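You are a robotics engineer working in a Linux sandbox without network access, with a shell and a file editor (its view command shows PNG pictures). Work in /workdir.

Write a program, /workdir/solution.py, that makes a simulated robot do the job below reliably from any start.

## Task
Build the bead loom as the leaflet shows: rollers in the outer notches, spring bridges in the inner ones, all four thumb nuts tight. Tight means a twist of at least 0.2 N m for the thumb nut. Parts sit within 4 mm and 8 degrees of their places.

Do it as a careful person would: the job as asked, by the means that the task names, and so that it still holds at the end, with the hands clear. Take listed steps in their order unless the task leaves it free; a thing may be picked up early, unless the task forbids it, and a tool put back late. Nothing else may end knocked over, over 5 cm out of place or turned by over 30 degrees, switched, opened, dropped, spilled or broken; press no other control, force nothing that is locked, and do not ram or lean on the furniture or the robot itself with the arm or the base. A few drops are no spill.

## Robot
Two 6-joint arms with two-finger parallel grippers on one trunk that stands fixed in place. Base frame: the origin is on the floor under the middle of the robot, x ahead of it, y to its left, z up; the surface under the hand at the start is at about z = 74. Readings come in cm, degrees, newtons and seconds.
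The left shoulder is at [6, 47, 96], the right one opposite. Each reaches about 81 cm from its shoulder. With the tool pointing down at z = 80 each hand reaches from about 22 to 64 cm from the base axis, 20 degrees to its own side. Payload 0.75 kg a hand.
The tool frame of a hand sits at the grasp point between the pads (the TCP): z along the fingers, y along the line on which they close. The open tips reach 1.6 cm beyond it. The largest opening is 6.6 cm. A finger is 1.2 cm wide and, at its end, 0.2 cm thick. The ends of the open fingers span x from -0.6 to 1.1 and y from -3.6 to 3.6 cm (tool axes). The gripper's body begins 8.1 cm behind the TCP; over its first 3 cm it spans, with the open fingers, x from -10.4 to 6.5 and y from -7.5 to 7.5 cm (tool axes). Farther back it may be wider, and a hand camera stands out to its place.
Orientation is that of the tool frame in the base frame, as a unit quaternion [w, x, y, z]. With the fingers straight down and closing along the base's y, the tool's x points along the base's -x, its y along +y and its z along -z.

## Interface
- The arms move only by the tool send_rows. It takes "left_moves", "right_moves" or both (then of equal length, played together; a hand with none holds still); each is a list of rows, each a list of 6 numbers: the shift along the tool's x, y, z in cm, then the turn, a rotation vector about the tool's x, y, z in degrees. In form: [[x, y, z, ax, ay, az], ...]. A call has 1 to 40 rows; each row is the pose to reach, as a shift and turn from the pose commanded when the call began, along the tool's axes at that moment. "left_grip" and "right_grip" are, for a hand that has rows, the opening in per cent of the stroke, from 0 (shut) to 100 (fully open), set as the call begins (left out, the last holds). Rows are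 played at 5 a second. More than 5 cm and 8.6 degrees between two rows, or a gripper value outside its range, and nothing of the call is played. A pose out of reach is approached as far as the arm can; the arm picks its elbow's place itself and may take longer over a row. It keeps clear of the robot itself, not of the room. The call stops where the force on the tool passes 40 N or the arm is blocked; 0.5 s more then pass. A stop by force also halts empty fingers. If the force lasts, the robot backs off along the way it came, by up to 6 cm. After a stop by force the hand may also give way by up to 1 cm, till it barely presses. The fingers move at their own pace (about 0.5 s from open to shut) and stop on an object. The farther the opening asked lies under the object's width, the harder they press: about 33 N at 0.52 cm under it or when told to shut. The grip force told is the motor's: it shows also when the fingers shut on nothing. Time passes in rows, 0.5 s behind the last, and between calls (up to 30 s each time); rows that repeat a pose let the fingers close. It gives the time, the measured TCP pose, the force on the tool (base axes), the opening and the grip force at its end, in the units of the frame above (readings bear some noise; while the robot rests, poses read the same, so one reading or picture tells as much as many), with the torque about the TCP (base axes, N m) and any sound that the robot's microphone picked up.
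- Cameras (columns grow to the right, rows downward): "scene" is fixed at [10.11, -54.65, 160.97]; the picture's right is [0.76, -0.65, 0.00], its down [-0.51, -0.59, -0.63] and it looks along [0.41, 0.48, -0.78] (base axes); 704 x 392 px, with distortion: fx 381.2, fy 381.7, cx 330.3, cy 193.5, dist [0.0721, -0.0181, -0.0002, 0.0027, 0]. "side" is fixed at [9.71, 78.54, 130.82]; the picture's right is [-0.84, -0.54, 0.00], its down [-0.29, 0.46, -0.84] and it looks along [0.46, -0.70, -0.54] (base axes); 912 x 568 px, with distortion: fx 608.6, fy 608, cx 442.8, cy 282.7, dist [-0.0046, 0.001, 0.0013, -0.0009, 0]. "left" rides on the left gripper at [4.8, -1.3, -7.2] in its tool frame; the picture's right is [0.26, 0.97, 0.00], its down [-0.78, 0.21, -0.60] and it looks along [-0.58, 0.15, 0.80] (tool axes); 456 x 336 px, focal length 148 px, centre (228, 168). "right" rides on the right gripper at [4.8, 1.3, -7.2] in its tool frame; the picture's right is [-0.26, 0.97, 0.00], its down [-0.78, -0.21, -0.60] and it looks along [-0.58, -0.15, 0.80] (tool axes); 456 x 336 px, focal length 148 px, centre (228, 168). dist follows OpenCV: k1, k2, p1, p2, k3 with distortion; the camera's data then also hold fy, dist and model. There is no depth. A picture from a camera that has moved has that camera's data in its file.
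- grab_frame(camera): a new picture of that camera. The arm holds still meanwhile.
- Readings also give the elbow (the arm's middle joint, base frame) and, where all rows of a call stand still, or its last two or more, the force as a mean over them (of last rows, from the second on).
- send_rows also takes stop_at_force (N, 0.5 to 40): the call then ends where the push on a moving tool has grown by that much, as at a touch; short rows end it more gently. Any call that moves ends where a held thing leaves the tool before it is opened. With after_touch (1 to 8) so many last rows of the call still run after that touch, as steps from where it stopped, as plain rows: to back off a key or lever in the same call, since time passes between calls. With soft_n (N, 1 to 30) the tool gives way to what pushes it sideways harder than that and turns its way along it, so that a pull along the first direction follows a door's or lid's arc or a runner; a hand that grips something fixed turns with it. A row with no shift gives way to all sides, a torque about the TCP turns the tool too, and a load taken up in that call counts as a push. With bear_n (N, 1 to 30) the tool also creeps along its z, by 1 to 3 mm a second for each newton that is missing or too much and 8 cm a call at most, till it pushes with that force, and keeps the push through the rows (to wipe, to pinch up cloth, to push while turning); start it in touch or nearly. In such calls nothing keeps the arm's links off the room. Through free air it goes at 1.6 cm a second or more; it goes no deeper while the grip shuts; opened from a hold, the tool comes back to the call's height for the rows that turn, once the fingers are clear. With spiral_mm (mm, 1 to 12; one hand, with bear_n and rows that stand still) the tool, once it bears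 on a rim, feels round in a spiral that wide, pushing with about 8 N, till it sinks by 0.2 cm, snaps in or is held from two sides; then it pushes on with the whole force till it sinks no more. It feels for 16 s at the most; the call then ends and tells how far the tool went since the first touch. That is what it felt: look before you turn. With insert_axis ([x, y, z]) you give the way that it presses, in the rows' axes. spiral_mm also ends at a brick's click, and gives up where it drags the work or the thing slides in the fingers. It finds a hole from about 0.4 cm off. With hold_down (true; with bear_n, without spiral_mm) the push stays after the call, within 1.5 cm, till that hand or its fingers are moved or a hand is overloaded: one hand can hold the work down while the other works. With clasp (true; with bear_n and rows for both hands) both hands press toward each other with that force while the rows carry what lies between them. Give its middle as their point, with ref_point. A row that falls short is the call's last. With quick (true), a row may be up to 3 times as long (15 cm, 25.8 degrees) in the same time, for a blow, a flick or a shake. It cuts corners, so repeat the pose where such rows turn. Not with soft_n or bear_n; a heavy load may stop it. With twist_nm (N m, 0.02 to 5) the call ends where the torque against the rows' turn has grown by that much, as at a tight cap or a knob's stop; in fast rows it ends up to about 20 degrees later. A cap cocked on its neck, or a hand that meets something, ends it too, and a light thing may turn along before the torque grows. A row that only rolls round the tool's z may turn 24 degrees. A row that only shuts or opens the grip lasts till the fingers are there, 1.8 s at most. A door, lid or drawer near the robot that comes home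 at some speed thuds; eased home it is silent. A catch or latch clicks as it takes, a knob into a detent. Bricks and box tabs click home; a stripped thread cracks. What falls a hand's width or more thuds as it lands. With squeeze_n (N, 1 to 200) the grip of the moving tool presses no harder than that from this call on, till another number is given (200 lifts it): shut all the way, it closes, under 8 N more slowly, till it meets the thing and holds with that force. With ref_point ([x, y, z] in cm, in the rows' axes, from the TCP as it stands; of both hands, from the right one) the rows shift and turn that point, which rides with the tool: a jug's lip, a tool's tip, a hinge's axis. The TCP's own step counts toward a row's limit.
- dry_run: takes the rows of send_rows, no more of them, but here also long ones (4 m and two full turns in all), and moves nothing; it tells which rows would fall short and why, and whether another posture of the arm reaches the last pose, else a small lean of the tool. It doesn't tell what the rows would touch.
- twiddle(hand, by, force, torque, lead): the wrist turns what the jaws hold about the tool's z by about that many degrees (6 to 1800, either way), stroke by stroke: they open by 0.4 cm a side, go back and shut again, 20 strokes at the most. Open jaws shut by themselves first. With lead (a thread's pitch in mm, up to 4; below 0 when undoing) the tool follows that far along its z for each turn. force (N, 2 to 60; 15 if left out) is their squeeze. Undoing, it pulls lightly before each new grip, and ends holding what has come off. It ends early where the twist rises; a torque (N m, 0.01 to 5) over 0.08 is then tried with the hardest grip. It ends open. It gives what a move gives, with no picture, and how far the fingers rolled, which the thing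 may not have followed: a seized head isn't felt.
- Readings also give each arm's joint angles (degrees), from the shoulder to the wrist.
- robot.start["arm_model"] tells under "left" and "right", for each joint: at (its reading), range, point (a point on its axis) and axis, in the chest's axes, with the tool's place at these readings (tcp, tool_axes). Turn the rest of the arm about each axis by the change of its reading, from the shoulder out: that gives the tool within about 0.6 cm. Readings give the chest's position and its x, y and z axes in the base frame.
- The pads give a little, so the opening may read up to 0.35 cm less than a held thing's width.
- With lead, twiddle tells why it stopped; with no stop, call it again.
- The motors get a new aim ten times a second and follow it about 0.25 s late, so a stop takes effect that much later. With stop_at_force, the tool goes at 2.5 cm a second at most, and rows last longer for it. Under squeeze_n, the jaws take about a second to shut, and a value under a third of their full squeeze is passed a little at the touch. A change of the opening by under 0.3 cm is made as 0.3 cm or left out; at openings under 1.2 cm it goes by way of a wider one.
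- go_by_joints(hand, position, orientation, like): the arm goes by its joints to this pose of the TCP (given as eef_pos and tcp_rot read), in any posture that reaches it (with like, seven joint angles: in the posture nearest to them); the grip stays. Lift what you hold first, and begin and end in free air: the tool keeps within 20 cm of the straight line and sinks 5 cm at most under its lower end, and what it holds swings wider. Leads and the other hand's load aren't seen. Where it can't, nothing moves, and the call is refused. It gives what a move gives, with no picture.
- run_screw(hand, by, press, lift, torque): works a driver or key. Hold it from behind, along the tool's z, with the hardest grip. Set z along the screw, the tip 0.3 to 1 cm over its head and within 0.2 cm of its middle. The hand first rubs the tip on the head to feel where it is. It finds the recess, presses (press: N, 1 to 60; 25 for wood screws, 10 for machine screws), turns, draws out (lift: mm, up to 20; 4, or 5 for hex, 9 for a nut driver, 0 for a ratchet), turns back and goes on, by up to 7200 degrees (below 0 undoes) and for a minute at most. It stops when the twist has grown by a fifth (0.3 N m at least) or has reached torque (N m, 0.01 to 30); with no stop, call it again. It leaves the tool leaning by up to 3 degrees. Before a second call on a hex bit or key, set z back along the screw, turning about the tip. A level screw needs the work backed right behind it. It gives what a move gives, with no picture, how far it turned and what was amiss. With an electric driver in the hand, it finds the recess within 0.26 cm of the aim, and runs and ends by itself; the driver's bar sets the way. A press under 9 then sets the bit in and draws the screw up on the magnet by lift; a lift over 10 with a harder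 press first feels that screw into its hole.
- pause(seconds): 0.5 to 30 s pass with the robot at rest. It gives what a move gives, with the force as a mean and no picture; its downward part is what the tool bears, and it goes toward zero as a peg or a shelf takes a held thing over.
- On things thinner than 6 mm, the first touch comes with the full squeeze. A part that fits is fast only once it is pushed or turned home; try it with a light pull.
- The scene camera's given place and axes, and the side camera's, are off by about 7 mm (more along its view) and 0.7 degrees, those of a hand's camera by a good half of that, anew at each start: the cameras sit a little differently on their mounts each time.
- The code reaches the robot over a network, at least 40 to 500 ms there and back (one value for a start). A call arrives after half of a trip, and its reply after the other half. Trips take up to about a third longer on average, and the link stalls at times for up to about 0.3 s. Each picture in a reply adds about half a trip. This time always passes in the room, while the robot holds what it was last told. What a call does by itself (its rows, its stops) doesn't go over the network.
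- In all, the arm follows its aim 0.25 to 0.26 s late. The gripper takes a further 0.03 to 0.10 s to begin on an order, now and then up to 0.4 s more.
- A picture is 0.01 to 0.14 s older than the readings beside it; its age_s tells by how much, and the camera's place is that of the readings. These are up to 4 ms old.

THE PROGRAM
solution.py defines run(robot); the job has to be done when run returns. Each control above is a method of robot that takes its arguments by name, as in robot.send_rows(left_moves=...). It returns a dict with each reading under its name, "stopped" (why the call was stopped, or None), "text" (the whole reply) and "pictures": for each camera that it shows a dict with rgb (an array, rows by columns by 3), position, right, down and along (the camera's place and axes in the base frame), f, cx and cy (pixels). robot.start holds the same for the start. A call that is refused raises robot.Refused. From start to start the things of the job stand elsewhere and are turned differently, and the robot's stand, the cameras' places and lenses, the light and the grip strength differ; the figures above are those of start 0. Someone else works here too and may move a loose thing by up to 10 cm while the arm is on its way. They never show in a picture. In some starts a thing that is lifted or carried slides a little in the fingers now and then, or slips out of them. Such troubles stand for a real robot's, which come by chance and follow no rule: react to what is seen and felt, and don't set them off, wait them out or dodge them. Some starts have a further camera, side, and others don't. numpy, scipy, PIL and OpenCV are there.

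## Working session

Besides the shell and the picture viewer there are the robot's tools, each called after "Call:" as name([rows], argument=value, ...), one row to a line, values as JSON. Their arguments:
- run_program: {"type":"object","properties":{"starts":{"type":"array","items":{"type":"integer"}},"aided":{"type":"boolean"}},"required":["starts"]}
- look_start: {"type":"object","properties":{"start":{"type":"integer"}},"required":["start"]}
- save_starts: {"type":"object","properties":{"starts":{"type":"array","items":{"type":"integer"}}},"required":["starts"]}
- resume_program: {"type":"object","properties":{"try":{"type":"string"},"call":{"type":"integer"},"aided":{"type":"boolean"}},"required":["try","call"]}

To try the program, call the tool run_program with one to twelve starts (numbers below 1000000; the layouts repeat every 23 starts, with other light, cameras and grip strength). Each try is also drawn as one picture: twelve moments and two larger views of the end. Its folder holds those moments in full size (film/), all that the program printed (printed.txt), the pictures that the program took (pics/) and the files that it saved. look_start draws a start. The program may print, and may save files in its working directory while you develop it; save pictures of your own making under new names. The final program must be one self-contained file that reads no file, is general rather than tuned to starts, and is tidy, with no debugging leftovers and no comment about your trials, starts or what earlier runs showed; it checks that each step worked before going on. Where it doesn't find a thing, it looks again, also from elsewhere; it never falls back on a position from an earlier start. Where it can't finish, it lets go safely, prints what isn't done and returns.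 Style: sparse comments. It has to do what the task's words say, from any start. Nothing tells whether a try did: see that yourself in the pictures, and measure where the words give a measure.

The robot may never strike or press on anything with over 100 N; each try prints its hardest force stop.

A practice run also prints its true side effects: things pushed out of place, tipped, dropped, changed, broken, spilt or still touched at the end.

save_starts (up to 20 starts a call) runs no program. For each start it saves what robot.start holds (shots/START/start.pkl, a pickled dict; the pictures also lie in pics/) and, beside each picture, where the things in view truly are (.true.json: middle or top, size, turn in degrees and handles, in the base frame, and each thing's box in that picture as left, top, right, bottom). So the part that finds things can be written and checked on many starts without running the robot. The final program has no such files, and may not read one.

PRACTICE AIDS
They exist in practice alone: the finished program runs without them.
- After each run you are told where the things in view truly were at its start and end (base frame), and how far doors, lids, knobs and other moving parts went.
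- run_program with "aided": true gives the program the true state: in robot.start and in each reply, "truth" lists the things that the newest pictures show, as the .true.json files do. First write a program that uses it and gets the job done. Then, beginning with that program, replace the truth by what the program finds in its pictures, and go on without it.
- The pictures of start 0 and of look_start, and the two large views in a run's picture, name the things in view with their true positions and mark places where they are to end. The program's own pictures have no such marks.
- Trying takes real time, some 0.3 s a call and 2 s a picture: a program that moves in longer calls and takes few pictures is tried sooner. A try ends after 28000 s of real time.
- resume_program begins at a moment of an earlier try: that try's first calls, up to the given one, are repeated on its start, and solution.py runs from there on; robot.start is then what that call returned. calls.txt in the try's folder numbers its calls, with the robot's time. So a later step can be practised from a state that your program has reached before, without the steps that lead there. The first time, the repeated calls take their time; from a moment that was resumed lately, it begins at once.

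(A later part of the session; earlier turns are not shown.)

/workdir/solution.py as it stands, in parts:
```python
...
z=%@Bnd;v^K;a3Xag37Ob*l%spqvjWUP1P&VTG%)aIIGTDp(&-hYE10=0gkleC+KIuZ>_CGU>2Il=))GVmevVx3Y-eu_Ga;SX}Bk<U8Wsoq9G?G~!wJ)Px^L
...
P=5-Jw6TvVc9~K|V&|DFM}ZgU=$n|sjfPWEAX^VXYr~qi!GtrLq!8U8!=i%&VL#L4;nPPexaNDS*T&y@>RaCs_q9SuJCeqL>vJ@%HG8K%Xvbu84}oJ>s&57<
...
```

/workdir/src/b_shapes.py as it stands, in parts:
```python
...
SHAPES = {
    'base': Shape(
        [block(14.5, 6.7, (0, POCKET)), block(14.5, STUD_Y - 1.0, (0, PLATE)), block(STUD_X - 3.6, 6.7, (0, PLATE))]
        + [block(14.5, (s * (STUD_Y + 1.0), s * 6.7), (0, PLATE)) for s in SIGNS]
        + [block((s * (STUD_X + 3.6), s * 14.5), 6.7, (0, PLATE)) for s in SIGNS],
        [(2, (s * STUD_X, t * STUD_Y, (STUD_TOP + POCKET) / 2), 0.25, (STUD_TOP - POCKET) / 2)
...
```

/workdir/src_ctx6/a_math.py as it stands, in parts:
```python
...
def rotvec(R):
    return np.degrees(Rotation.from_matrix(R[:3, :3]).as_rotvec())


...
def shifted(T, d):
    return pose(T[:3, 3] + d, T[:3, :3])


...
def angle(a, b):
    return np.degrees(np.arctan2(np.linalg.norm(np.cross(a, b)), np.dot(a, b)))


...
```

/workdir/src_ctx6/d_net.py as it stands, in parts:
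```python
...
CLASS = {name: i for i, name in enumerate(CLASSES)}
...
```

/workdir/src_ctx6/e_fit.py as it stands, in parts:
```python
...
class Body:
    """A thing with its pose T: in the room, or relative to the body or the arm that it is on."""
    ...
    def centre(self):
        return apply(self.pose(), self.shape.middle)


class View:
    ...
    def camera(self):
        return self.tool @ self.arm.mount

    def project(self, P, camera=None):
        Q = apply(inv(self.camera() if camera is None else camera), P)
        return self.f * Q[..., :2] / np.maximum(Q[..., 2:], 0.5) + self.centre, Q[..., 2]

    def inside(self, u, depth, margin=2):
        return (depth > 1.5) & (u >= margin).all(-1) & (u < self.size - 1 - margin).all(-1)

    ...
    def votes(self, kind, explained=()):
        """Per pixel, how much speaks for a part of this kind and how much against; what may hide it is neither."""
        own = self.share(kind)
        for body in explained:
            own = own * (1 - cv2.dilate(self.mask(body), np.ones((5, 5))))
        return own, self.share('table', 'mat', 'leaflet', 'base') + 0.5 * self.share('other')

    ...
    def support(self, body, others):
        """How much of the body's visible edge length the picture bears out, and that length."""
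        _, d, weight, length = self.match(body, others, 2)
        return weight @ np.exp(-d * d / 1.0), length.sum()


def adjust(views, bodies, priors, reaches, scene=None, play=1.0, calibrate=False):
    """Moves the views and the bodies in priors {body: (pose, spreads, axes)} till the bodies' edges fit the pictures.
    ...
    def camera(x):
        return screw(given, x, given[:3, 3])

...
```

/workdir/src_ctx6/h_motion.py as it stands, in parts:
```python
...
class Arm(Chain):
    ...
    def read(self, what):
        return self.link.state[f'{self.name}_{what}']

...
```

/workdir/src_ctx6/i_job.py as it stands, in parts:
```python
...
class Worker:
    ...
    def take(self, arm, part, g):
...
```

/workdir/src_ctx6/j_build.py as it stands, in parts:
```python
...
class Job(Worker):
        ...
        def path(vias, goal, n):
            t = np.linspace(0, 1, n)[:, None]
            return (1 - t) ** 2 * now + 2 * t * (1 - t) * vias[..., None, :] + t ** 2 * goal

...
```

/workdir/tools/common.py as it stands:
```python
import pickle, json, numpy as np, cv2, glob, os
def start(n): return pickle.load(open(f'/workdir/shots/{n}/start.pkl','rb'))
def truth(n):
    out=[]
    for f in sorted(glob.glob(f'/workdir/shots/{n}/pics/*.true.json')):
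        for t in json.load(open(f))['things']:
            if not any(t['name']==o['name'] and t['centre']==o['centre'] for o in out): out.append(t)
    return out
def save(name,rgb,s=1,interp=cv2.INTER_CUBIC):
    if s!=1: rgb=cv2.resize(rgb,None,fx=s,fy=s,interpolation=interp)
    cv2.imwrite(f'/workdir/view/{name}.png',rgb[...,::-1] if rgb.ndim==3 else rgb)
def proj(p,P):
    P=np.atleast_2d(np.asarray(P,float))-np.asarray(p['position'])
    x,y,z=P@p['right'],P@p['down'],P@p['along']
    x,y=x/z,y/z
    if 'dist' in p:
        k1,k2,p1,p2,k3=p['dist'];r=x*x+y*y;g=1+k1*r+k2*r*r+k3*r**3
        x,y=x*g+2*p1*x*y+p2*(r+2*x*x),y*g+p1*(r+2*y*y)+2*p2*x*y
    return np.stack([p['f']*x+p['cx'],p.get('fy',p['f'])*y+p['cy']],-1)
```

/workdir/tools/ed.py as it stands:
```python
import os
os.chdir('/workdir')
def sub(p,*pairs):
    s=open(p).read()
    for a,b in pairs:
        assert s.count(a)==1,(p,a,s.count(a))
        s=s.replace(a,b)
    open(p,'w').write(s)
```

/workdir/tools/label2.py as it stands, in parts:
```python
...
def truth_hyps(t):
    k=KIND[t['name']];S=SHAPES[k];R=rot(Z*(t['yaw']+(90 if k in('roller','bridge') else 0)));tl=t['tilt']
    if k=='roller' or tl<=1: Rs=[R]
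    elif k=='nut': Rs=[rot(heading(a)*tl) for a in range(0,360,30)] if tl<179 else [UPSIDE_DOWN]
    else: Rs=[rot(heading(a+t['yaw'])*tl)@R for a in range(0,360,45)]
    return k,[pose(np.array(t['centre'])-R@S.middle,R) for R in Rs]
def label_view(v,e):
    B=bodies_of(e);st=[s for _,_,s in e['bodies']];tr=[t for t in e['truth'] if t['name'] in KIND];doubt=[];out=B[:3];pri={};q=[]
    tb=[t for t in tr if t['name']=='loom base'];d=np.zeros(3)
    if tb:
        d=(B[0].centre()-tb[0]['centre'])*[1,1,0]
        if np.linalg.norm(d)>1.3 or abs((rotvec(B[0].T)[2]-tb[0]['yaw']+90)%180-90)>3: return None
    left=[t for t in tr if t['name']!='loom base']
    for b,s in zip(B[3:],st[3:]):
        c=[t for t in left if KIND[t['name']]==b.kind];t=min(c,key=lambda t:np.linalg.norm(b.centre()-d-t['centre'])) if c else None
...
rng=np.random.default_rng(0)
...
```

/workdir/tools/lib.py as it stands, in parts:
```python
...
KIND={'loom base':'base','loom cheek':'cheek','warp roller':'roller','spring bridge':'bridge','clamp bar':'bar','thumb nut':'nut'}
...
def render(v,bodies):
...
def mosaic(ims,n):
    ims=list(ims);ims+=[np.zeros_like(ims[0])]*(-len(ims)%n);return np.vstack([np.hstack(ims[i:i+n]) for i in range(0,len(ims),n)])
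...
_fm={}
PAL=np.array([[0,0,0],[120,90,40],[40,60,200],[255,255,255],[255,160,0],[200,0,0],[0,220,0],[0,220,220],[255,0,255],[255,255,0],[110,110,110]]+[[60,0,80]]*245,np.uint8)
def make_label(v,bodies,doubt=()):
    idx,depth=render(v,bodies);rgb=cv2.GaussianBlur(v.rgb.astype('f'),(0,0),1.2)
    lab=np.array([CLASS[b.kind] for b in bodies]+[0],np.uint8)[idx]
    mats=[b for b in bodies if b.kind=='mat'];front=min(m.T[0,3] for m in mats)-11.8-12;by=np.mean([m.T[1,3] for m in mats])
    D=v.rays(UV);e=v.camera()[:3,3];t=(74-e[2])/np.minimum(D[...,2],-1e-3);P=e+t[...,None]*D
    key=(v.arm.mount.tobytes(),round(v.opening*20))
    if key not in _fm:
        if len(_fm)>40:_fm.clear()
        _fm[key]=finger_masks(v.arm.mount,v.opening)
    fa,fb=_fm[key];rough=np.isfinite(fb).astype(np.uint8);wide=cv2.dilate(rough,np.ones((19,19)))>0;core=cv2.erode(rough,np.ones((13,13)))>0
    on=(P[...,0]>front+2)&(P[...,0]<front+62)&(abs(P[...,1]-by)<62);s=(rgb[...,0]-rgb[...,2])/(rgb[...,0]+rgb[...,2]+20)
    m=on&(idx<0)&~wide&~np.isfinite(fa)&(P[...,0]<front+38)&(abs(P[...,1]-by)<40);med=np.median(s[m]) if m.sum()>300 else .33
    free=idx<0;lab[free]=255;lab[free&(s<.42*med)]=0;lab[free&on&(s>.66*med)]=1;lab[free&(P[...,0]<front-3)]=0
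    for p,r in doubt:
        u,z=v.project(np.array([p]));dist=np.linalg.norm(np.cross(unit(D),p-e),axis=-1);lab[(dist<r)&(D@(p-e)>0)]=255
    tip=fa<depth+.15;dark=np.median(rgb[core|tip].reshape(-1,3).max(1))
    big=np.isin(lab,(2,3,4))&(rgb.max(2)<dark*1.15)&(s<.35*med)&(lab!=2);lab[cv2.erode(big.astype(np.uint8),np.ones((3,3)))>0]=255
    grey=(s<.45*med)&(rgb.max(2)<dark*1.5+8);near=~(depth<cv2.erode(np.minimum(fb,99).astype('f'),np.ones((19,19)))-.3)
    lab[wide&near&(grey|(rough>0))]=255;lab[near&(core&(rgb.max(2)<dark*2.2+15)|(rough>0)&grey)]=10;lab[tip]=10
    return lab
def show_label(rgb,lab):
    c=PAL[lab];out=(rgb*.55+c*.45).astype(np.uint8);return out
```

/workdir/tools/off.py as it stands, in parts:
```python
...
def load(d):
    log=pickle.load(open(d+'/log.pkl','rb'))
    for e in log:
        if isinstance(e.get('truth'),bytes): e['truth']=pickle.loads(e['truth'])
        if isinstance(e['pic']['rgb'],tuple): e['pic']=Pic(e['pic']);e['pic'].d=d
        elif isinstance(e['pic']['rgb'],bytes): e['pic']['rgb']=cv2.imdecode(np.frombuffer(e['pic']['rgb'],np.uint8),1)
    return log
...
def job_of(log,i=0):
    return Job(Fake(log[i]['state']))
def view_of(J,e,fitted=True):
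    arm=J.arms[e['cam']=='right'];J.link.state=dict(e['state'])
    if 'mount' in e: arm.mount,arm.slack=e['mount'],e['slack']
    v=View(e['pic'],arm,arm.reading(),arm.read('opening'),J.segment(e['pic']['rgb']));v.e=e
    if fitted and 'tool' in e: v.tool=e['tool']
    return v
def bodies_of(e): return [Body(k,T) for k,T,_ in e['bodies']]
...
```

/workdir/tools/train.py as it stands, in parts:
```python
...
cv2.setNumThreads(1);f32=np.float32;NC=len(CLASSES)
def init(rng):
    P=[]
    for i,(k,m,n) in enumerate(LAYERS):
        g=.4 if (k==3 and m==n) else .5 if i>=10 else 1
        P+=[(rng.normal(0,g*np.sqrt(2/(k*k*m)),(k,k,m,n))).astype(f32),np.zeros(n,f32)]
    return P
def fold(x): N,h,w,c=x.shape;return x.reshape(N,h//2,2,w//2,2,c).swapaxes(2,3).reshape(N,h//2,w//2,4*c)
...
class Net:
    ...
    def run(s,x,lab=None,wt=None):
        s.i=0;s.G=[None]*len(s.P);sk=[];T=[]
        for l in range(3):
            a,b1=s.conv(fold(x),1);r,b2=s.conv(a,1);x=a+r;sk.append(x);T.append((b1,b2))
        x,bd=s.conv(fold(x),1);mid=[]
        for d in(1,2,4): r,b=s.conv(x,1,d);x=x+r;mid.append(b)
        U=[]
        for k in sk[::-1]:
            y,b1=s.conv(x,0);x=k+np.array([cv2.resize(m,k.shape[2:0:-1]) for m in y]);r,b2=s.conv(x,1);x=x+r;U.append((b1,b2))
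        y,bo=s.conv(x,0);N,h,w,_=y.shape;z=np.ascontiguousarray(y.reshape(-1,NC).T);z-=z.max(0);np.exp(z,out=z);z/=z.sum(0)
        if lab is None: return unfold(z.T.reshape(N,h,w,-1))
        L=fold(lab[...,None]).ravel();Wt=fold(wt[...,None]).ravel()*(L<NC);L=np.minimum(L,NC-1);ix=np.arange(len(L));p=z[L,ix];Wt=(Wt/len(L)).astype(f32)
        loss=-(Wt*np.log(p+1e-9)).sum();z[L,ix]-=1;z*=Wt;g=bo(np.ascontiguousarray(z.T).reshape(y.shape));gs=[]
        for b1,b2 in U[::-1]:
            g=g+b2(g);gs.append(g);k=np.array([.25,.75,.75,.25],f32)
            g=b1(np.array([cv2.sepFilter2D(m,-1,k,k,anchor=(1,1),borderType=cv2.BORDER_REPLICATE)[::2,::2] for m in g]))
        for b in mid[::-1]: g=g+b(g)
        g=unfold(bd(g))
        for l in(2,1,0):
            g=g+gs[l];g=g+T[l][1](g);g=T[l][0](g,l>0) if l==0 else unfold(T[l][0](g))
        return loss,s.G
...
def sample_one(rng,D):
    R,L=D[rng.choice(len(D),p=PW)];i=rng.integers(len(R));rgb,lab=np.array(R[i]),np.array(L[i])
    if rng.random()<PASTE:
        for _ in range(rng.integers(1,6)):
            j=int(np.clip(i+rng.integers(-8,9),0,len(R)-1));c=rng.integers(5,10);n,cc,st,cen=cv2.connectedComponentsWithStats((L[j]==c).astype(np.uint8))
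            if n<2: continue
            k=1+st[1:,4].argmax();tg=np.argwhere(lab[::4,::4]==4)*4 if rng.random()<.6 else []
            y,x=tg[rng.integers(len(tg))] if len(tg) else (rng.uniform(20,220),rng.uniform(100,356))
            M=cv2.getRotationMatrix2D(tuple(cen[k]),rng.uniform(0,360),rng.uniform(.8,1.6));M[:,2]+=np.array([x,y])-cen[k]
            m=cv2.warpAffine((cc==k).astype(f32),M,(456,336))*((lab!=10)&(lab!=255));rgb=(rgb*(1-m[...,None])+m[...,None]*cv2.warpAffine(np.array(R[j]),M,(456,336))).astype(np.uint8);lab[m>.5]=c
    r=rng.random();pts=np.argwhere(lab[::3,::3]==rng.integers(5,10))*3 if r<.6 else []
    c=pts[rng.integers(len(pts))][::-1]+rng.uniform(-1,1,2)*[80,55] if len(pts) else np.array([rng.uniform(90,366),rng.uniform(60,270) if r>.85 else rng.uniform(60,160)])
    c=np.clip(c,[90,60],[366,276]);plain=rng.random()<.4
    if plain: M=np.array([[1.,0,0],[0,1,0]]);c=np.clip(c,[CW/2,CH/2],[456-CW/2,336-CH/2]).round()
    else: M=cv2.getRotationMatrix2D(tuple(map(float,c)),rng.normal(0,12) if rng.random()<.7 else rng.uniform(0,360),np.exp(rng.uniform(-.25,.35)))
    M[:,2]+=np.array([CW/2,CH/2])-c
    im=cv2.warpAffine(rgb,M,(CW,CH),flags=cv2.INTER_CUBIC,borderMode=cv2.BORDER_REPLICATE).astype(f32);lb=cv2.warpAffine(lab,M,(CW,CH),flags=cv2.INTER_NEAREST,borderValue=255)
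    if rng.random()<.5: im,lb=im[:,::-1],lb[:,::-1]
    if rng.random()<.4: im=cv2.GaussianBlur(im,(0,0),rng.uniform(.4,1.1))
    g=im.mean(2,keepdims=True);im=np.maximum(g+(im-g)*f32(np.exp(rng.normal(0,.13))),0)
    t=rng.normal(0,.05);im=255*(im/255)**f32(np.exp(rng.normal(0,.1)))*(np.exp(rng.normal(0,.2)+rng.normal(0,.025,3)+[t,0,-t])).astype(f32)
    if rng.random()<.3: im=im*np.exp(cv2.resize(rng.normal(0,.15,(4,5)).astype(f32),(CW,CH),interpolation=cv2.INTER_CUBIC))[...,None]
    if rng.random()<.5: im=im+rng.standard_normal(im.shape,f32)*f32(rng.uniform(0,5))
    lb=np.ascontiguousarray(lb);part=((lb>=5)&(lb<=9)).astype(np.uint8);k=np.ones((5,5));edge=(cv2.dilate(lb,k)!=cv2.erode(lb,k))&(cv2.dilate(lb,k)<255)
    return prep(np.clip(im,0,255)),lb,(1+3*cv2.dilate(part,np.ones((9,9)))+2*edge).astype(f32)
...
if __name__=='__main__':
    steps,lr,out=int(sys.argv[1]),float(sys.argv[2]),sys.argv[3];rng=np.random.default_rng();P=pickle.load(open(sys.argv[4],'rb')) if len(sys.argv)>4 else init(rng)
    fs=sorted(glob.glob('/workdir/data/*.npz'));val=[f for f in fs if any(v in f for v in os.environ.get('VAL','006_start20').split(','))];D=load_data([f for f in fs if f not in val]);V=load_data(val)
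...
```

View /workdir/view/b.png

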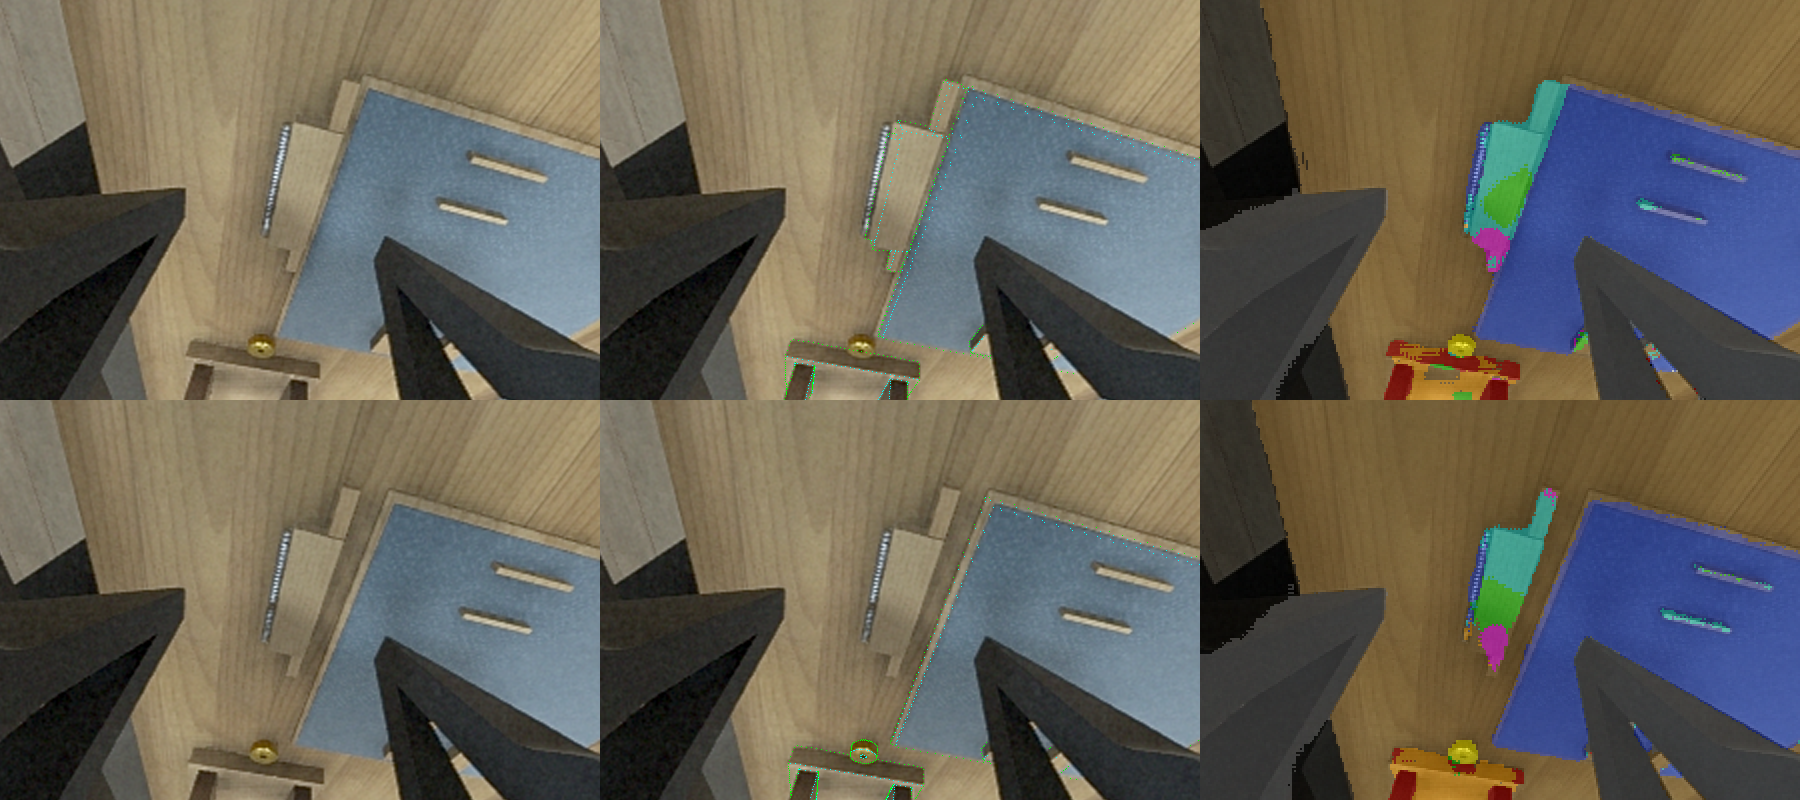

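View /workdir/view/a.png

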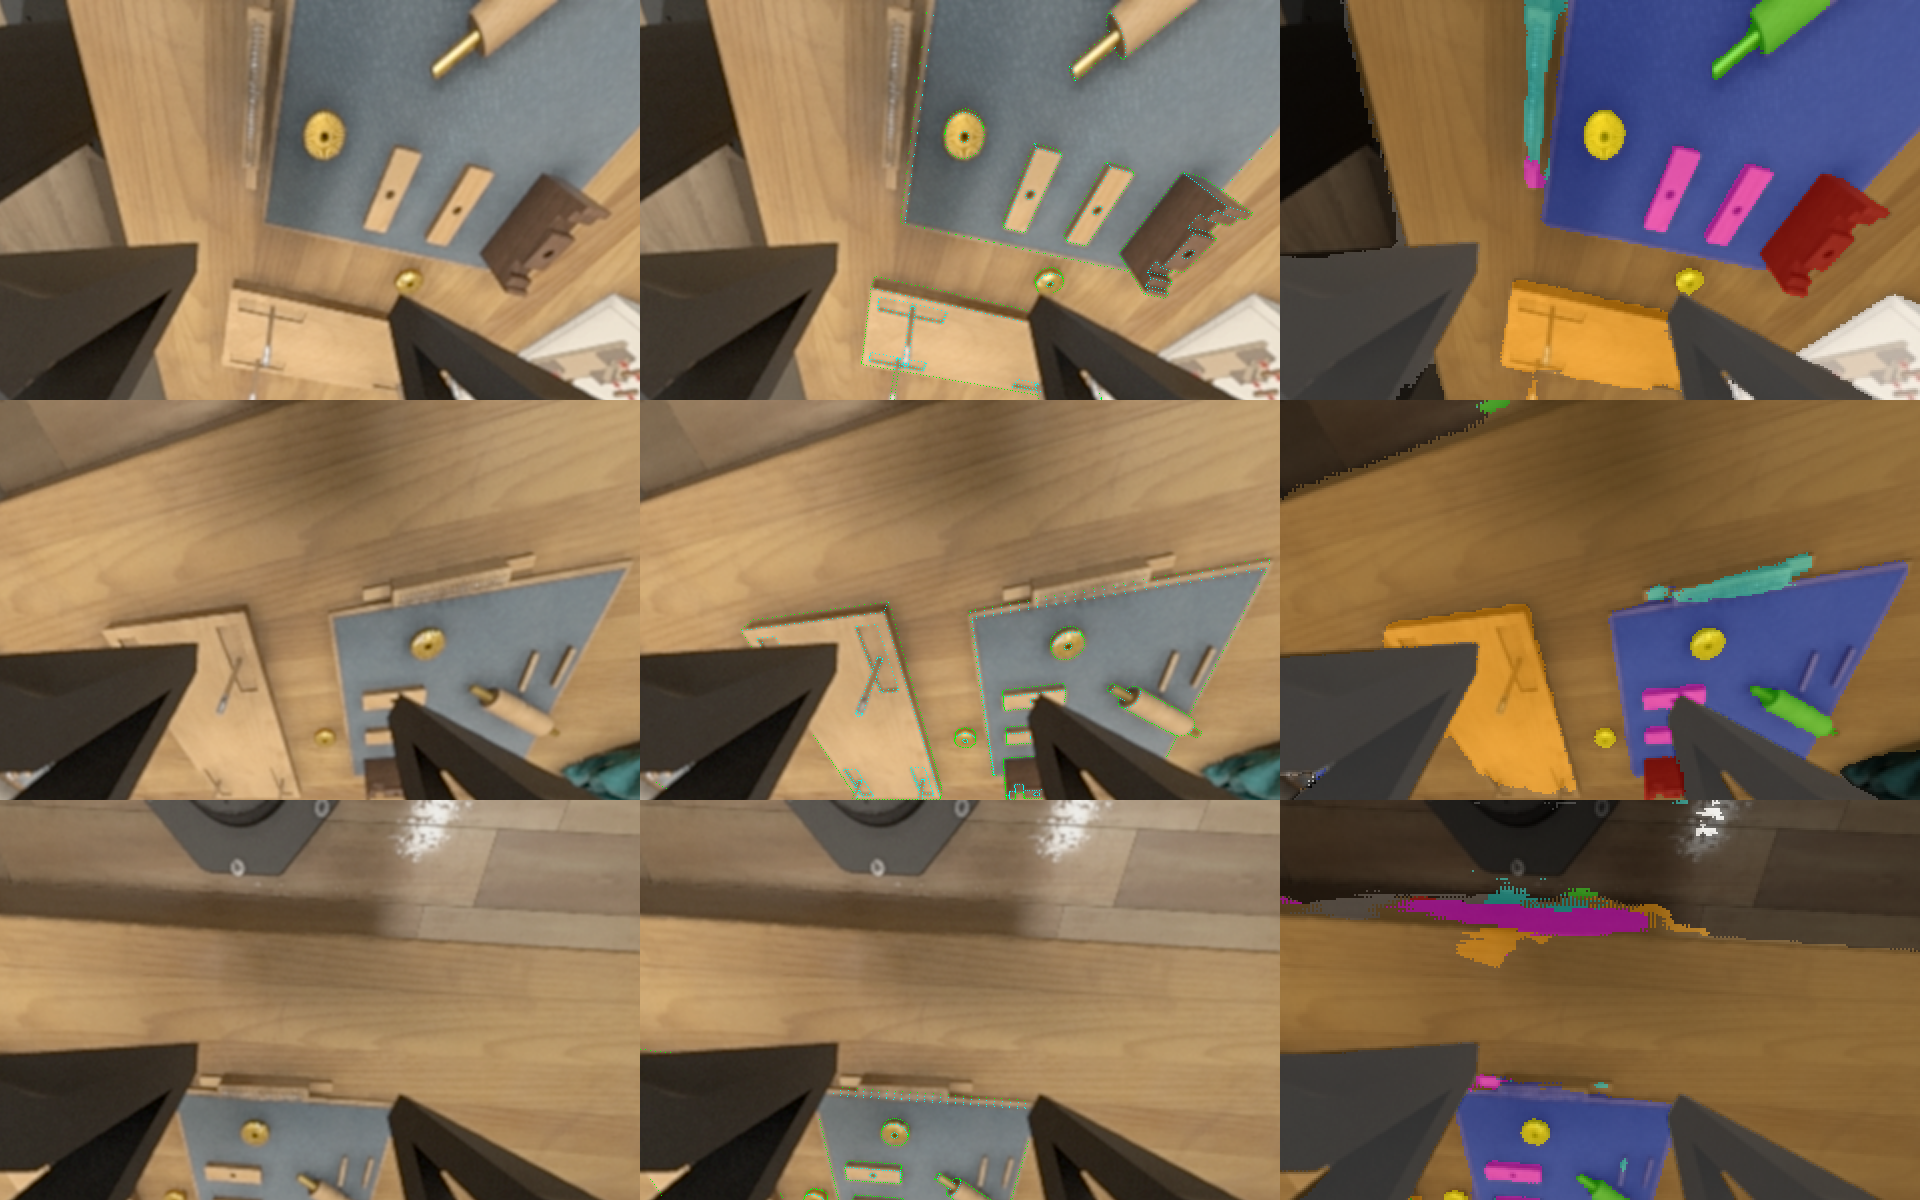

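```bash
cd /workdir && PYTHONPATH=tools python3 - <<'E'
from ed import *
sub('tools/lib.py',("free=idx<0;lab[free]=255;","free=idx<0;lab[free]=254;"),
("lab[wide&near&(grey|(rough>0))]=255;","m=wide&near&(grey|(rough>0))&(lab<10);lab[m]=np.where(lab[m]<2,254,lab[m]+20);"),
("[[60,0,80]]*245","[[60,0,80]]*243+[[0,70,70],[255,255,255]]"))
s=open('tools/label2.py').read()
a=s.index('def label_view');b=s.index('rng=np')
s=s[:a]+'''def key(t): return (t['name'],*np.round(t['centre'],0),round(t['yaw']/6),round(t['tilt']/6))
def matched(v,e):
    B=bodies_of(e);st=[s for _,_,s in e['bodies']];tr=[t for t in e['truth'] if t['name'] in KIND];out=B[:3];pri={};q=[]
    tb=[t for t in tr if t['name']=='loom base'];d=np.zeros(3);pairs=[]
    if tb:
        d=(B[0].centre()-tb[0]['centre'])*[1,1,0];dy=(rotvec(B[0].T)[2]-tb[0]['yaw']+90)%180-90;c0=np.array(tb[0]['centre'])
        if np.linalg.norm(d)>1.6 or abs(dy)>3 or tb[0]['tilt']>1: return None
    else: return None
    left=[t for t in tr if t['name']!='loom base']
    for b in B[3:]:
        c=[t for t in left if KIND[t['name']]==b.kind and np.linalg.norm(b.centre()-d-t['centre'])<1.5]
        if c: pairs.append((np.array(c[0]['centre'])-c0,b.centre()-d-c[0]['centre']))
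    w=(sum(np.cross(r,m)[2] for r,m in pairs)+np.radians(dy)*300)/(sum(r[:2]@r[:2] for r,_ in pairs)+300)
    def where(t): return np.array(t['centre'])+d+w*np.cross(Z,t['centre']-c0)
    for b,s in zip(B[3:],st[3:]):
        c=[t for t in left if KIND[t['name']]==b.kind];t=min(c,key=lambda t:np.linalg.norm(b.centre()-where(t))) if c else None
        dist=np.linalg.norm(b.centre()-where(t)) if t else 99
        tl=angle(b.T[:3,2],Z);tl=min(tl,180-tl) if b.kind=='bar' else tl;tt=t and (min(t['tilt'],180-t['tilt']) if b.kind=='bar' else t['tilt'])
        if dist<(.45 if s=='seat' else .8) and (b.kind=='roller' or abs(tl-tt)<(8 if b.kind!='nut' else 12)):
            left.remove(t);out.append(b)
            if s!='held':
                if s=='seat': b.T=shifted(b.T,(where(t)-b.centre())*[.6,.6,1])
                pri[b]=(b.T,[.1,.1,.06,1.5,1.5,2.5],np.eye(3))
        elif dist>2.5 and b.kind=='nut' and len(e['truth'])>=16: out.append(b);q.append(b)
        elif dist>2.5 and not v.inside(*v.project(b.centre()),-30): out.append(b)
    if pri: adjust([v],list(pri),pri,[3,2,2],out,play=0)
    f,l=v.support(B[0],out)
    if f<.4*l-10: return None
    for m in B[1:3]:
        f,l=v.support(m,out)
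        if f<.35*l-15: return None
    return out,[(t,where(t)) for t in left],q
def try_pose(v,k,T,out):
    b=Body(k,T);adjust([v],[b],{b:(b.T,[.2,.2,.1,2,2,2],np.eye(3))},[4,3,2],out,play=0);return b,*v.support(b,out)
def hyps(t,p): k,H=truth_hyps(t);return k,[shifted(T,p-t['centre']) for T in H]
def label_view(v,M,votes):
    out,left,q=M;doubt=[]
    for t,p in left:
        k,H=hyps(t,p);V=votes.get(key(t))
        if V is None or len(V)!=len(H): doubt.append((p,SHAPES[k].radius+.4));continue
        sc=V[:,0]/(V[:,1]+5);i=sc.argmax();b,f,l=try_pose(v,k,H[i],out)
        if sc[i]>(.3 if len(H)==1 else .45 if V[i,1]>300 else .55) and f>.2*l-3: out.append(b)
        else: doubt.append((p,SHAPES[k].radius+.4))
    for b in q:
        f,l=v.support(b,out)
        if f<.55*l: out.remove(b);doubt.append((b.centre(),2.2))
    lab=make_label(v,out,doubt);idx,_=render(v,out);free=(idx<0)&(lab!=10)&(lab!=255)
    lf=v.prob[CLASS['leaflet']];lab[free&(lf>.1)]=254;lab[free&(lf>.7)]=3
    if sum(b.kind=='nut' for b in out)<4: lab[cv2.dilate((v.prob[CLASS['nut']]>.3).astype(np.uint8),np.ones((5,5))).astype(bool)&(lab!=9)&(lab!=10)]=255
    return lab
def job(d):
    log=load(d);J=job_of(log);ims=[];labs=[];votes={};todo=[];ns=sum(bool(e.get('survey')) for e in log)
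    for e in log:
        if not e.get('bodies') or not e.get('truth'): continue
        v=view_of(J,e);M=matched(v,e)
        if M is None: continue
        hard=False
        for t,p in M[1]:
            if not v.inside(*v.project(p),-25): continue
            k,H=hyps(t,p);V=votes.setdefault(key(t),np.zeros((len(H),2)));hard|=np.linalg.norm(p-v.camera()[:3,3])<35
            if len(V)==len(H) and V[:,1].max()<700: V+=[try_pose(v,k,T,M[0])[1:] for T in H]
        if hard or not e.get('survey') or rng.random()<50/ns: todo.append((e,M))
    for e,M in todo: ims.append(e['pic']['rgb']);labs.append(label_view(view_of(J,e),M,votes))
    k=len(ims)//85+1
    for i in range(k): np.savez_compressed('/workdir/data/'+os.path.basename(d)+'_%d.npz'%i,rgb=np.array(ims[i*len(ims)//k:(i+1)*len(ims)//k]),lab=np.array(labs[i*len(ims)//k:(i+1)*len(ims)//k]))
    print(d,len(log),len(ims),[(k[0][-6:],*map(int,k[1:4]),round(float((V[:,0]/(V[:,1]+5)).max()),2)) for k,V in votes.items() if V[:,1].max()>200],flush=True)
'''+s[b:]
open('tools/label2.py','w').write(s)
E
cd tools; time timeout 570 python3 label2.py ../runs/016_start53 ../runs/016_start49 ../runs/016_start68 ../runs/016_start66
```

```text
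../runs/016_start49 235 104 [('roller', 32, -46, 76, 0.73), ('mb nut', 32, 11, 75, 0.82), ('bridge', 31, 27, 75, 0.8)]
../runs/016_start53 280 156 [('bridge', 40, 16, 76, 0.71), ('bridge', 54, -42, 76, 0.81)]
../runs/016_start68 274 195 [('bridge', 55, 31, 75, 0.47), ('bridge', 40, -36, 76, 0.69), (' cheek', 58, -46, 78, 0.6), ('mb nut', 36, -31, 75, 0.61), ('bridge', 36, -20, 82, 0.75), ('mp bar', 46, -35, 75, 0.88), ('mp bar', 46, 14, 75, 0.9)]
../runs/016_start66 250 144 [('mp bar', 42, -14, 75, 0.87), ('mp bar', 25, 32, 74, 0.84)]
real	6m3.129s
user	11m16.778s
sys	0m25.486s
```

```bash
cd /workdir/tools; (nohup python3 label2.py ../runs/016_start{46,54,55,56,57,58,59,60} ../runs/013_start{15,21,5} ../runs/015_start12 ../runs/014_start1 > /tmp/label.log 2>&1 &); cat > showlab.py <<'E'
from lib import *
rng=np.random.default_rng(int(sys.argv[1]));ims=[]
for f in sys.argv[2:]:
    d=np.load(f);R,L=d['rgb'],d['lab']
    for i in rng.choice(len(R),3,replace=False): ims.append(show_label(R[i],L[i]))
save('a',mosaic(ims,4))
E
python3 showlab.py 0 ../data/016_start68_1.npz ../data/016_start68_2.npz ../data/016_start53_1.npz ../data/016_start66_1.npz
```

```text
(no output)
```

View /workdir/view/a.png

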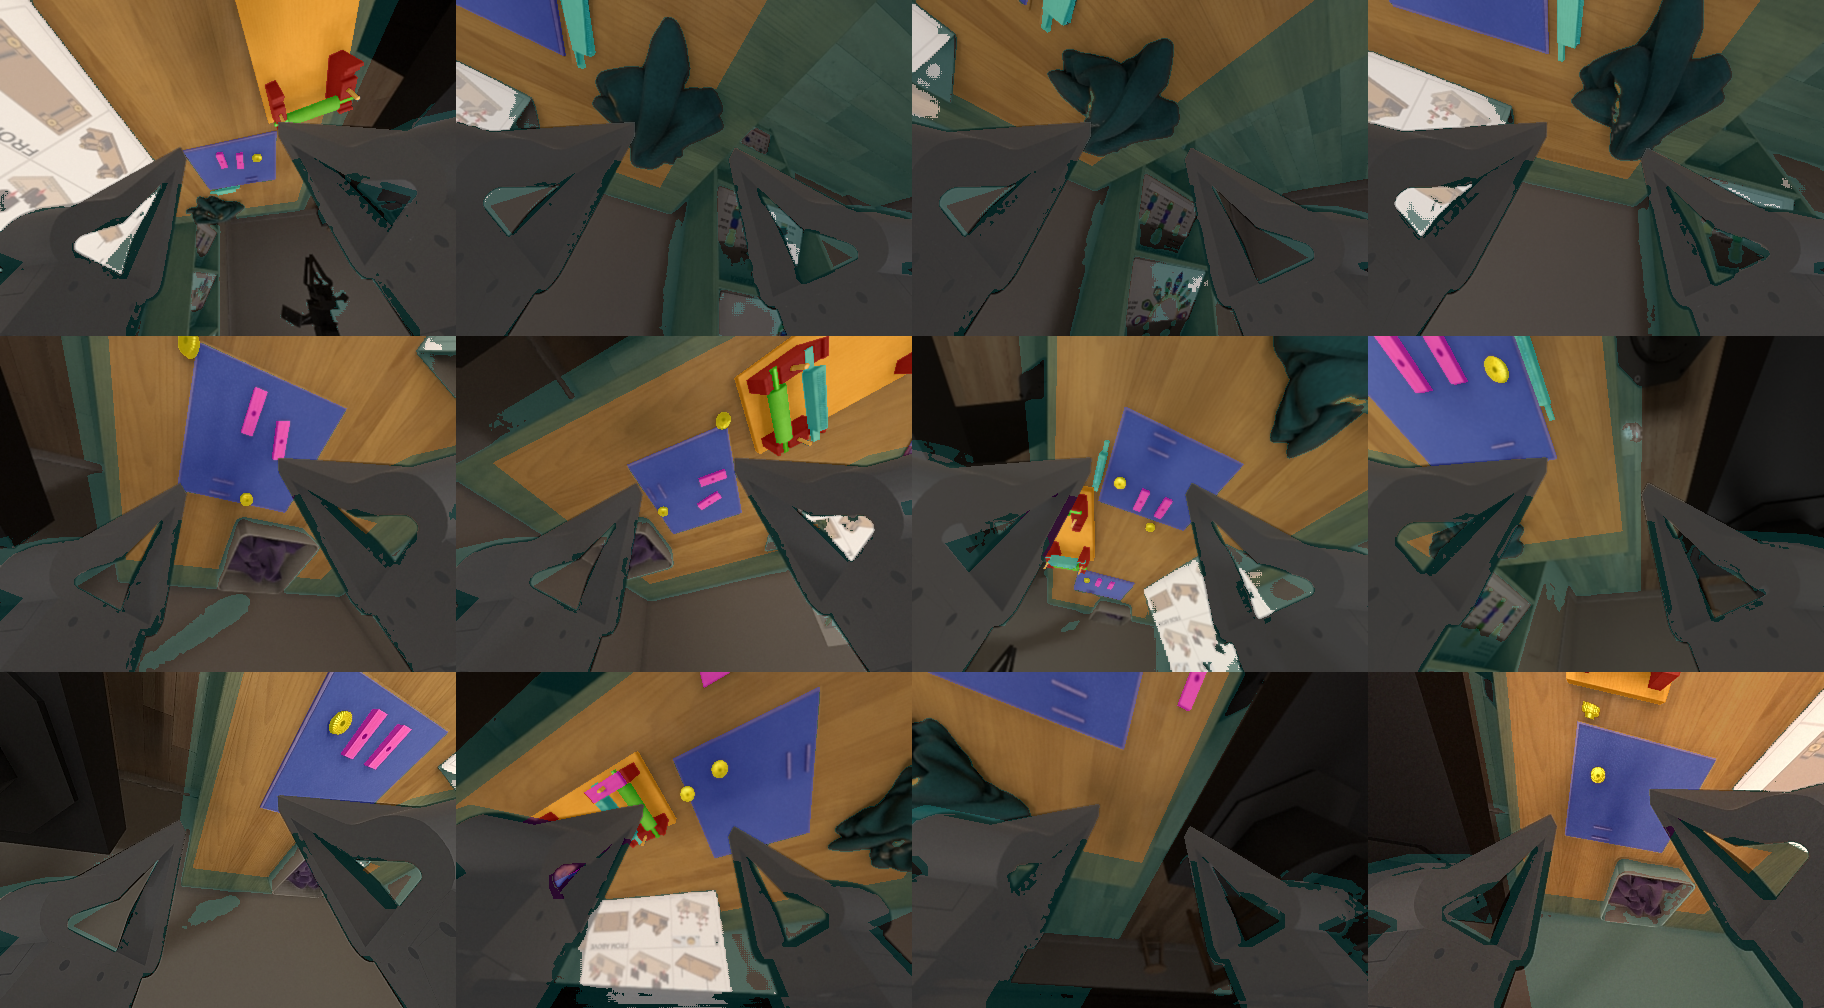

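```bash
cd /workdir && PYTHONPATH=tools python3 - <<'E'
from ed import *
sub('tools/train.py',
("""        L=fold(lab[...,None]).ravel();Wt=fold(wt[...,None]).ravel()*(L<NC);L=np.minimum(L,NC-1);ix=np.arange(len(L));p=z[L,ix];Wt=(Wt/len(L)).astype(f32)
        loss=-(Wt*np.log(p+1e-9)).sum();z[L,ix]-=1;z*=Wt;""","""        L=fold(lab[...,None]).ravel();Wt=fold(wt[...,None]).ravel()*(L<255);q=(z+f32(1e-20))*ALLOW.take(L,1);p=q.sum(0);Wt=(Wt/len(L)).astype(f32)
        loss=-(Wt*np.log(p)).sum();q/=p;z-=q;z*=Wt;"""),
("def init(rng):","""ALLOW=np.zeros((NC,256),f32);ALLOW[:,255]=1;ALLOW[[0,1,2,3,10],254]=1
for c in range(NC): ALLOW[c,c]=ALLOW[c,20+c]=ALLOW[10,20+c]=1
LAYERS=[(3,12,24),(3,24,24),(1,96,32),(3,32,32),(1,128,56),(3,56,56),(1,224,64),(3,64,64),(3,64,64),(3,64,64),(1,64,56),(3,56,56),(1,56,32),(3,32,32),(1,32,24),(3,24,24),(1,24,4*NC)]
def widen(P,rng):
    Q=init(rng)
    for i in range(0,len(P),2):
        K=P[i];k,_,m,n=K.shape;M=Q[i].shape[2];g=4 if i//2 in(2,4,6) else 1
        N=Q[i].reshape(k,k,g,M//g,-1);N[...,:n]=0;N[:,:,:,:m//g,:n]=K.reshape(k,k,g,m//g,n);N[...,n:]*=.6;Q[i+1][:n]=P[i+1]
    return Q
def init(rng):"""),
("P=pickle.load(open(sys.argv[4],'rb')) if","P=widen(pickle.load(open(sys.argv[4],'rb')),rng) if"),
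("*((lab!=10)&(lab!=255));","*(lab<10);"),
("tg=np.argwhere(lab[::4,::4]==4)*4 if rng.random()<.6 else []","tg=np.argwhere(lab[:240:4,::4]==rng.choice([4,1,1]))*4 if rng.random()<.8 else []"),
("&(cv2.dilate(lb,k)<255)","&(cv2.dilate(lb,k)<11)"),
)
E
for s in 54 60 58 66; do echo == $s; grep -E "TROUBLE|UNSEATED|ADOPTED|HANDOVER|set_down|base False|survey|closed" runs/016_start$s/dev.txt | cut -c1-110 | head -16; done; cd tools; cat t_crowd.py t_plan.py
```

```text
== 54
[44 75s] survey 16 base [48.3   8.51  9.19] stretch 68.1 front 30.0 [[47.9, 7.5, 8.0]] [-0.1  0.  -0.1  4.1  1
[103 208s] survey 16 base [40.88  2.5  59.7 ] stretch 59.2 front 30.0 [[40.3, 1.7, 58.0]] [-0.1  0.2  0.1  3.9
[162 337s] survey 16 base [37.94  2.15 81.87] stretch 53.2 front 29.0 [[37.5, 1.5, 81.0]] [-0.1  0.2  0.1  4. 
[246 493s] TROUBLE there is no way to take a cheek
[291 568s] survey 16 base [37.93  2.13 81.89] stretch 53.2 front 29.0 [[37.5, 1.5, 81.0]] [-0.3  0.3 -0.1  4. 
[291 568s] TROUBLE there is no way to take a cheek
[333 658s] survey 16 base [37.95  2.12 81.91] stretch 53.2 front 29.0 [[37.5, 1.5, 81.0]] [-0.3  0.3 -0.1  4. 
[333 658s] TROUBLE there is no way to take a cheek
[375 747s] survey 16 base [37.93  2.11 81.91] stretch 53.2 front 29.0 [[37.5, 1.5, 81.0]] [-0.3  0.3 -0.1  4. 
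[375 747s] TROUBLE there is no way to take a cheek
[417 838s] survey 16 base [37.94  2.14 81.9 ] stretch 53.2 front 29.0 [[37.5, 1.5, 81.0]] [-0.3  0.3 -0.1  4. 
[417 838s] TROUBLE there is no way to take a cheek
[459 928s] survey 16 base [37.92  2.11 81.89] stretch 53.2 front 29.0 [[37.5, 1.5, 81.0]] [-0.3  0.3 -0.1  4. 
[459 928s] TROUBLE there is no way to take a cheek
[501 1019s] survey 16 base [37.94  2.13 81.94] stretch 53.2 front 29.0 [[37.5, 1.5, 81.0]] [-0.3  0.3 -0.1  4.
[501 1019s] TROUBLE there is no way to take a cheek
== 60
[44 87s] survey 16 base [ 45.16   7.51 -23.02] stretch 66.3 front 25.0 [[45.1, 7.6, -23.0]] [ 0.1  0.2 -0.3 -0
[104 236s] survey 16 base [ 33.36   6.49 -93.65] stretch 54.4 front 25.0 [[33.2, 6.6, -94.0]] [ 0.1  0.4 -0.6 
[184 402s] TROUBLE there is no way to take a cheek
[229 491s] survey 16 base [ 33.21   6.6  -93.55] stretch 54.4 front 25.0 [[33.2, 6.6, -94.0]] [ 0.  -0.  -0.1 
[232 520s] TROUBLE there is no way to take the cheek
[277 608s] survey 15 base [ 33.29   6.51 -93.73] stretch 54.4 front 25.0 [[33.2, 6.6, -94.0]] [-0.   0.2 -0.5 
[277 608s] TROUBLE there is no way to take a cheek
[319 710s] survey 16 base [ 33.32   6.37 -93.77] stretch 54.2 front 25.0 [[33.2, 6.6, -94.0]] [-0.   0.7 -0.8 
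[319 710s] TROUBLE there is no way to take a cheek
[361 810s] survey 16 base [ 33.24   6.48 -93.79] stretch 54.3 front 25.0 [[33.2, 6.6, -94.0]] [-0.1  0.2 -0.5 
[361 810s] TROUBLE there is no way to take a cheek
[403 910s] survey 16 base [ 33.25   6.53 -93.72] stretch 54.3 front 25.0 [[33.2, 6.6, -94.0]] [-0.   0.2 -0.4 
[403 910s] TROUBLE there is no way to take a cheek
[445 1011s] survey 16 base [ 33.32   6.53 -93.67] stretch 54.4 front 25.0 [[33.2, 6.6, -94.0]] [ 0.1  0.2 -0.4
[445 1011s] TROUBLE there is no way to take a cheek
[487 1112s] survey 16 base [ 33.3    6.53 -93.7 ] stretch 54.4 front 25.0 [[33.2, 6.6, -94.0]] [ 0.   0.3 -0.5
== 58
[44 82s] survey 16 base [40.68 -1.03 49.14] stretch 63.3 front 25.0 [[40.7, -1.3, 48.0]] [ 1.4  0.1  0.2 -2.6 
[103 218s] survey 16 base [38.2  -1.   88.15] stretch 54.3 front 25.0 [[38.1, -1.3, 88.0]] [ 1.5  0.1  0.1 -2.
[278 519s] TROUBLE there is no way to take a bridge
[322 602s] survey 16 base [38.06 -1.   88.11] stretch 54.2 front 25.0 [[38.1, -1.3, 87.0]] [ 1.5 -0.2  0.5 -2.
[427 783s]   closed at 3.1 for 1.8
[427 783s] TROUBLE the fingers did not close on the bar
[472 865s] survey 16 base [38.21 -1.04 88.02] stretch 54.4 front 25.0 [[38.1, -1.3, 87.0]] [ 1.5  0.   0.3 -2.
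[472 865s] UNSEATED bar [10.   4.8] truth (array([-0.14,  0.02, -0.02]), 1.0, 0)
[481 901s] TROUBLE the bar has slipped out
[526 986s] survey 15 base [38.26 -0.98 88.13] stretch 54.3 front 25.0 [[38.1, -1.3, 87.0]] [ 1.5 -0.1  0.2 -2.
[585 1112s]   closed at 3.1 for 1.8
[585 1112s] TROUBLE the fingers did not close on the bar
[630 1195s] survey 15 base [38.17 -1.02 88.08] stretch 54.3 front 25.0 [[38.1, -1.3, 87.0]] [ 1.4 -0.  -0.  -2
[656 1250s] TROUBLE no loose bar is in sight
[700 1338s] survey 15 base [38.15 -1.01 88.  ] stretch 54.3 front 25.0 [[38.1, -1.3, 87.0]] [ 1.5 -0.1  0.  -2
[700 1338s] TROUBLE no loose bar is in sight
== 66
[44 74s] survey 16 base [42.69 -0.21 -3.37] stretch 64.4 front 20.0 [[42.6, 0.3, 177.0]] [ 0.  -0.1 -0.5 -2.4 
[104 207s] survey 16 base [ 35.82   2.96 -88.17] stretch 54.1 front 20.0 [[35.7, 3.4, 92.0]] [-0.   0.1 -0.7 -
[376 644s]   closed at 3.11 for 1.8
[376 644s] TROUBLE the fingers did not close on the bar
[421 720s] survey 15 base [ 35.95   2.94 -88.21] stretch 54.2 front 20.0 [[35.7, 3.4, 93.0]] [ 0.1  0.2 -0.9 -
[453 793s] TROUBLE no loose bar is in sight
[496 870s] survey 15 base [ 36.07   2.99 -88.23] stretch 54.3 front 20.0 [[35.7, 3.4, 93.0]] [ 0.2  0.4 -1.2 -
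[496 870s] TROUBLE no loose bar is in sight
[538 964s] survey 15 base [ 35.88   2.79 -88.14] stretch 54.0 front 20.0 [[35.7, 3.4, 93.0]] [-0.1  0.5 -1.1 -
[538 964s] TROUBLE no loose bar is in sight
[580 1048s] survey 15 base [ 35.9    2.92 -88.24] stretch 54.1 front 20.0 [[35.7, 3.4, 93.0]] [ 0.1  0.6 -1.3 
[580 1048s] TROUBLE no loose bar is in sight
[622 1135s] survey 15 base [ 35.88   2.84 -88.35] stretch 54.0 front 20.0 [[35.7, 3.4, 93.0]] [ 0.   0.4 -1.  
[622 1135s] TROUBLE no loose bar is in sight
[664 1219s] survey 15 base [ 35.73   2.74 -88.36] stretch 53.9 front 20.0 [[35.7, 3.4, 93.0]] [-0.2  0.2 -0.9 
[664 1219s] TROUBLE no loose bar is in sight
from off import *
log=load('../runs/'+sys.argv[1]);J=job_of(log);k=int(sys.argv[2]);es=[e for e in log if e.get('survey')][18*k:18*k+18];S=scene_of(J,es)
b=min(S.loose(),key=lambda b:np.linalg.norm(b.centre()[:2]-eval(sys.argv[3])));print(b.kind,b.centre(),rotvec(b.T))
for a in J.arms:
    o,c,h=takings(a,b,[]);R=[]
    for g,cc in zip(o,c):
        P,need=hand_points(g.opening);T=b.T@g.T;P=apply(T,P);P3=np.vstack([P,P+1.5*Z,P+4*Z]);sp=S.room(P3,b)-np.tile(need,3);i=sp.argmin();R.append((sp[i],cc,tilt(T),apply(inv(T),P3[i]),P3[i],a.joints(T).round()))
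    R.sort(key=lambda r:-r[0]);print(a.name,len(R));[print(*r) for r in R[:4]]
F=S.field;H=(F<0).sum(2).astype(float);im=cv2.applyColorMap((H/32*255).astype(np.uint8),cv2.COLORMAP_JET);im=cv2.resize(im,None,fx=6,fy=6,interpolation=0)
for p in S.bodies():
    for q in apply(p.pose(),p.shape.edges[:,:3]): cv2.circle(im,(int((q[1]+76+.5)*6),int((q[0]-14+.5)*6)),0,(255,255,255))
cv2.imwrite('/workdir/view/a.png',im[::-1,::-1])
from off import *
for d in sys.argv[1:]:
    log=load(d);J=job_of(log);S=scene_of(J,log[:18]);t=time.time()
    r=J.base_route();print(d,'placed',J.base_is_placed(),r[0],r[len(r)//2],r[-1],len(r),'%.1f'%J.base_stretch(r[-1]),'%.1fs'%(time.time()-t));t=time.time()
    H=[J.handles(a,r) for a in J.arms];print([(len(h),max([o[0] for o in h]+[0])) for h in H],'%.1fs'%(time.time()-t))
    S.base.T=pose([*r[-1,:2],74],rot(Z*r[-1,2]))
    for b in S.loose():
        t=time.time();(c,g,p),a=min(((J.plan(a,b),a) for a in J.arms),key=lambda o:o[0][0])
        print(' ',b.kind,b.centre().round(),b.T[2,:3].round(1),a.name,'%.0f'%c,g and (g.cost,round(tilt(b.T@g.T)),round(tilt(p.T@g.hold)),'seat' if p.seat else (p.T[:3,3].round(),p.T[2,:3].round())),'%.1fs'%(time.time()-t))
```

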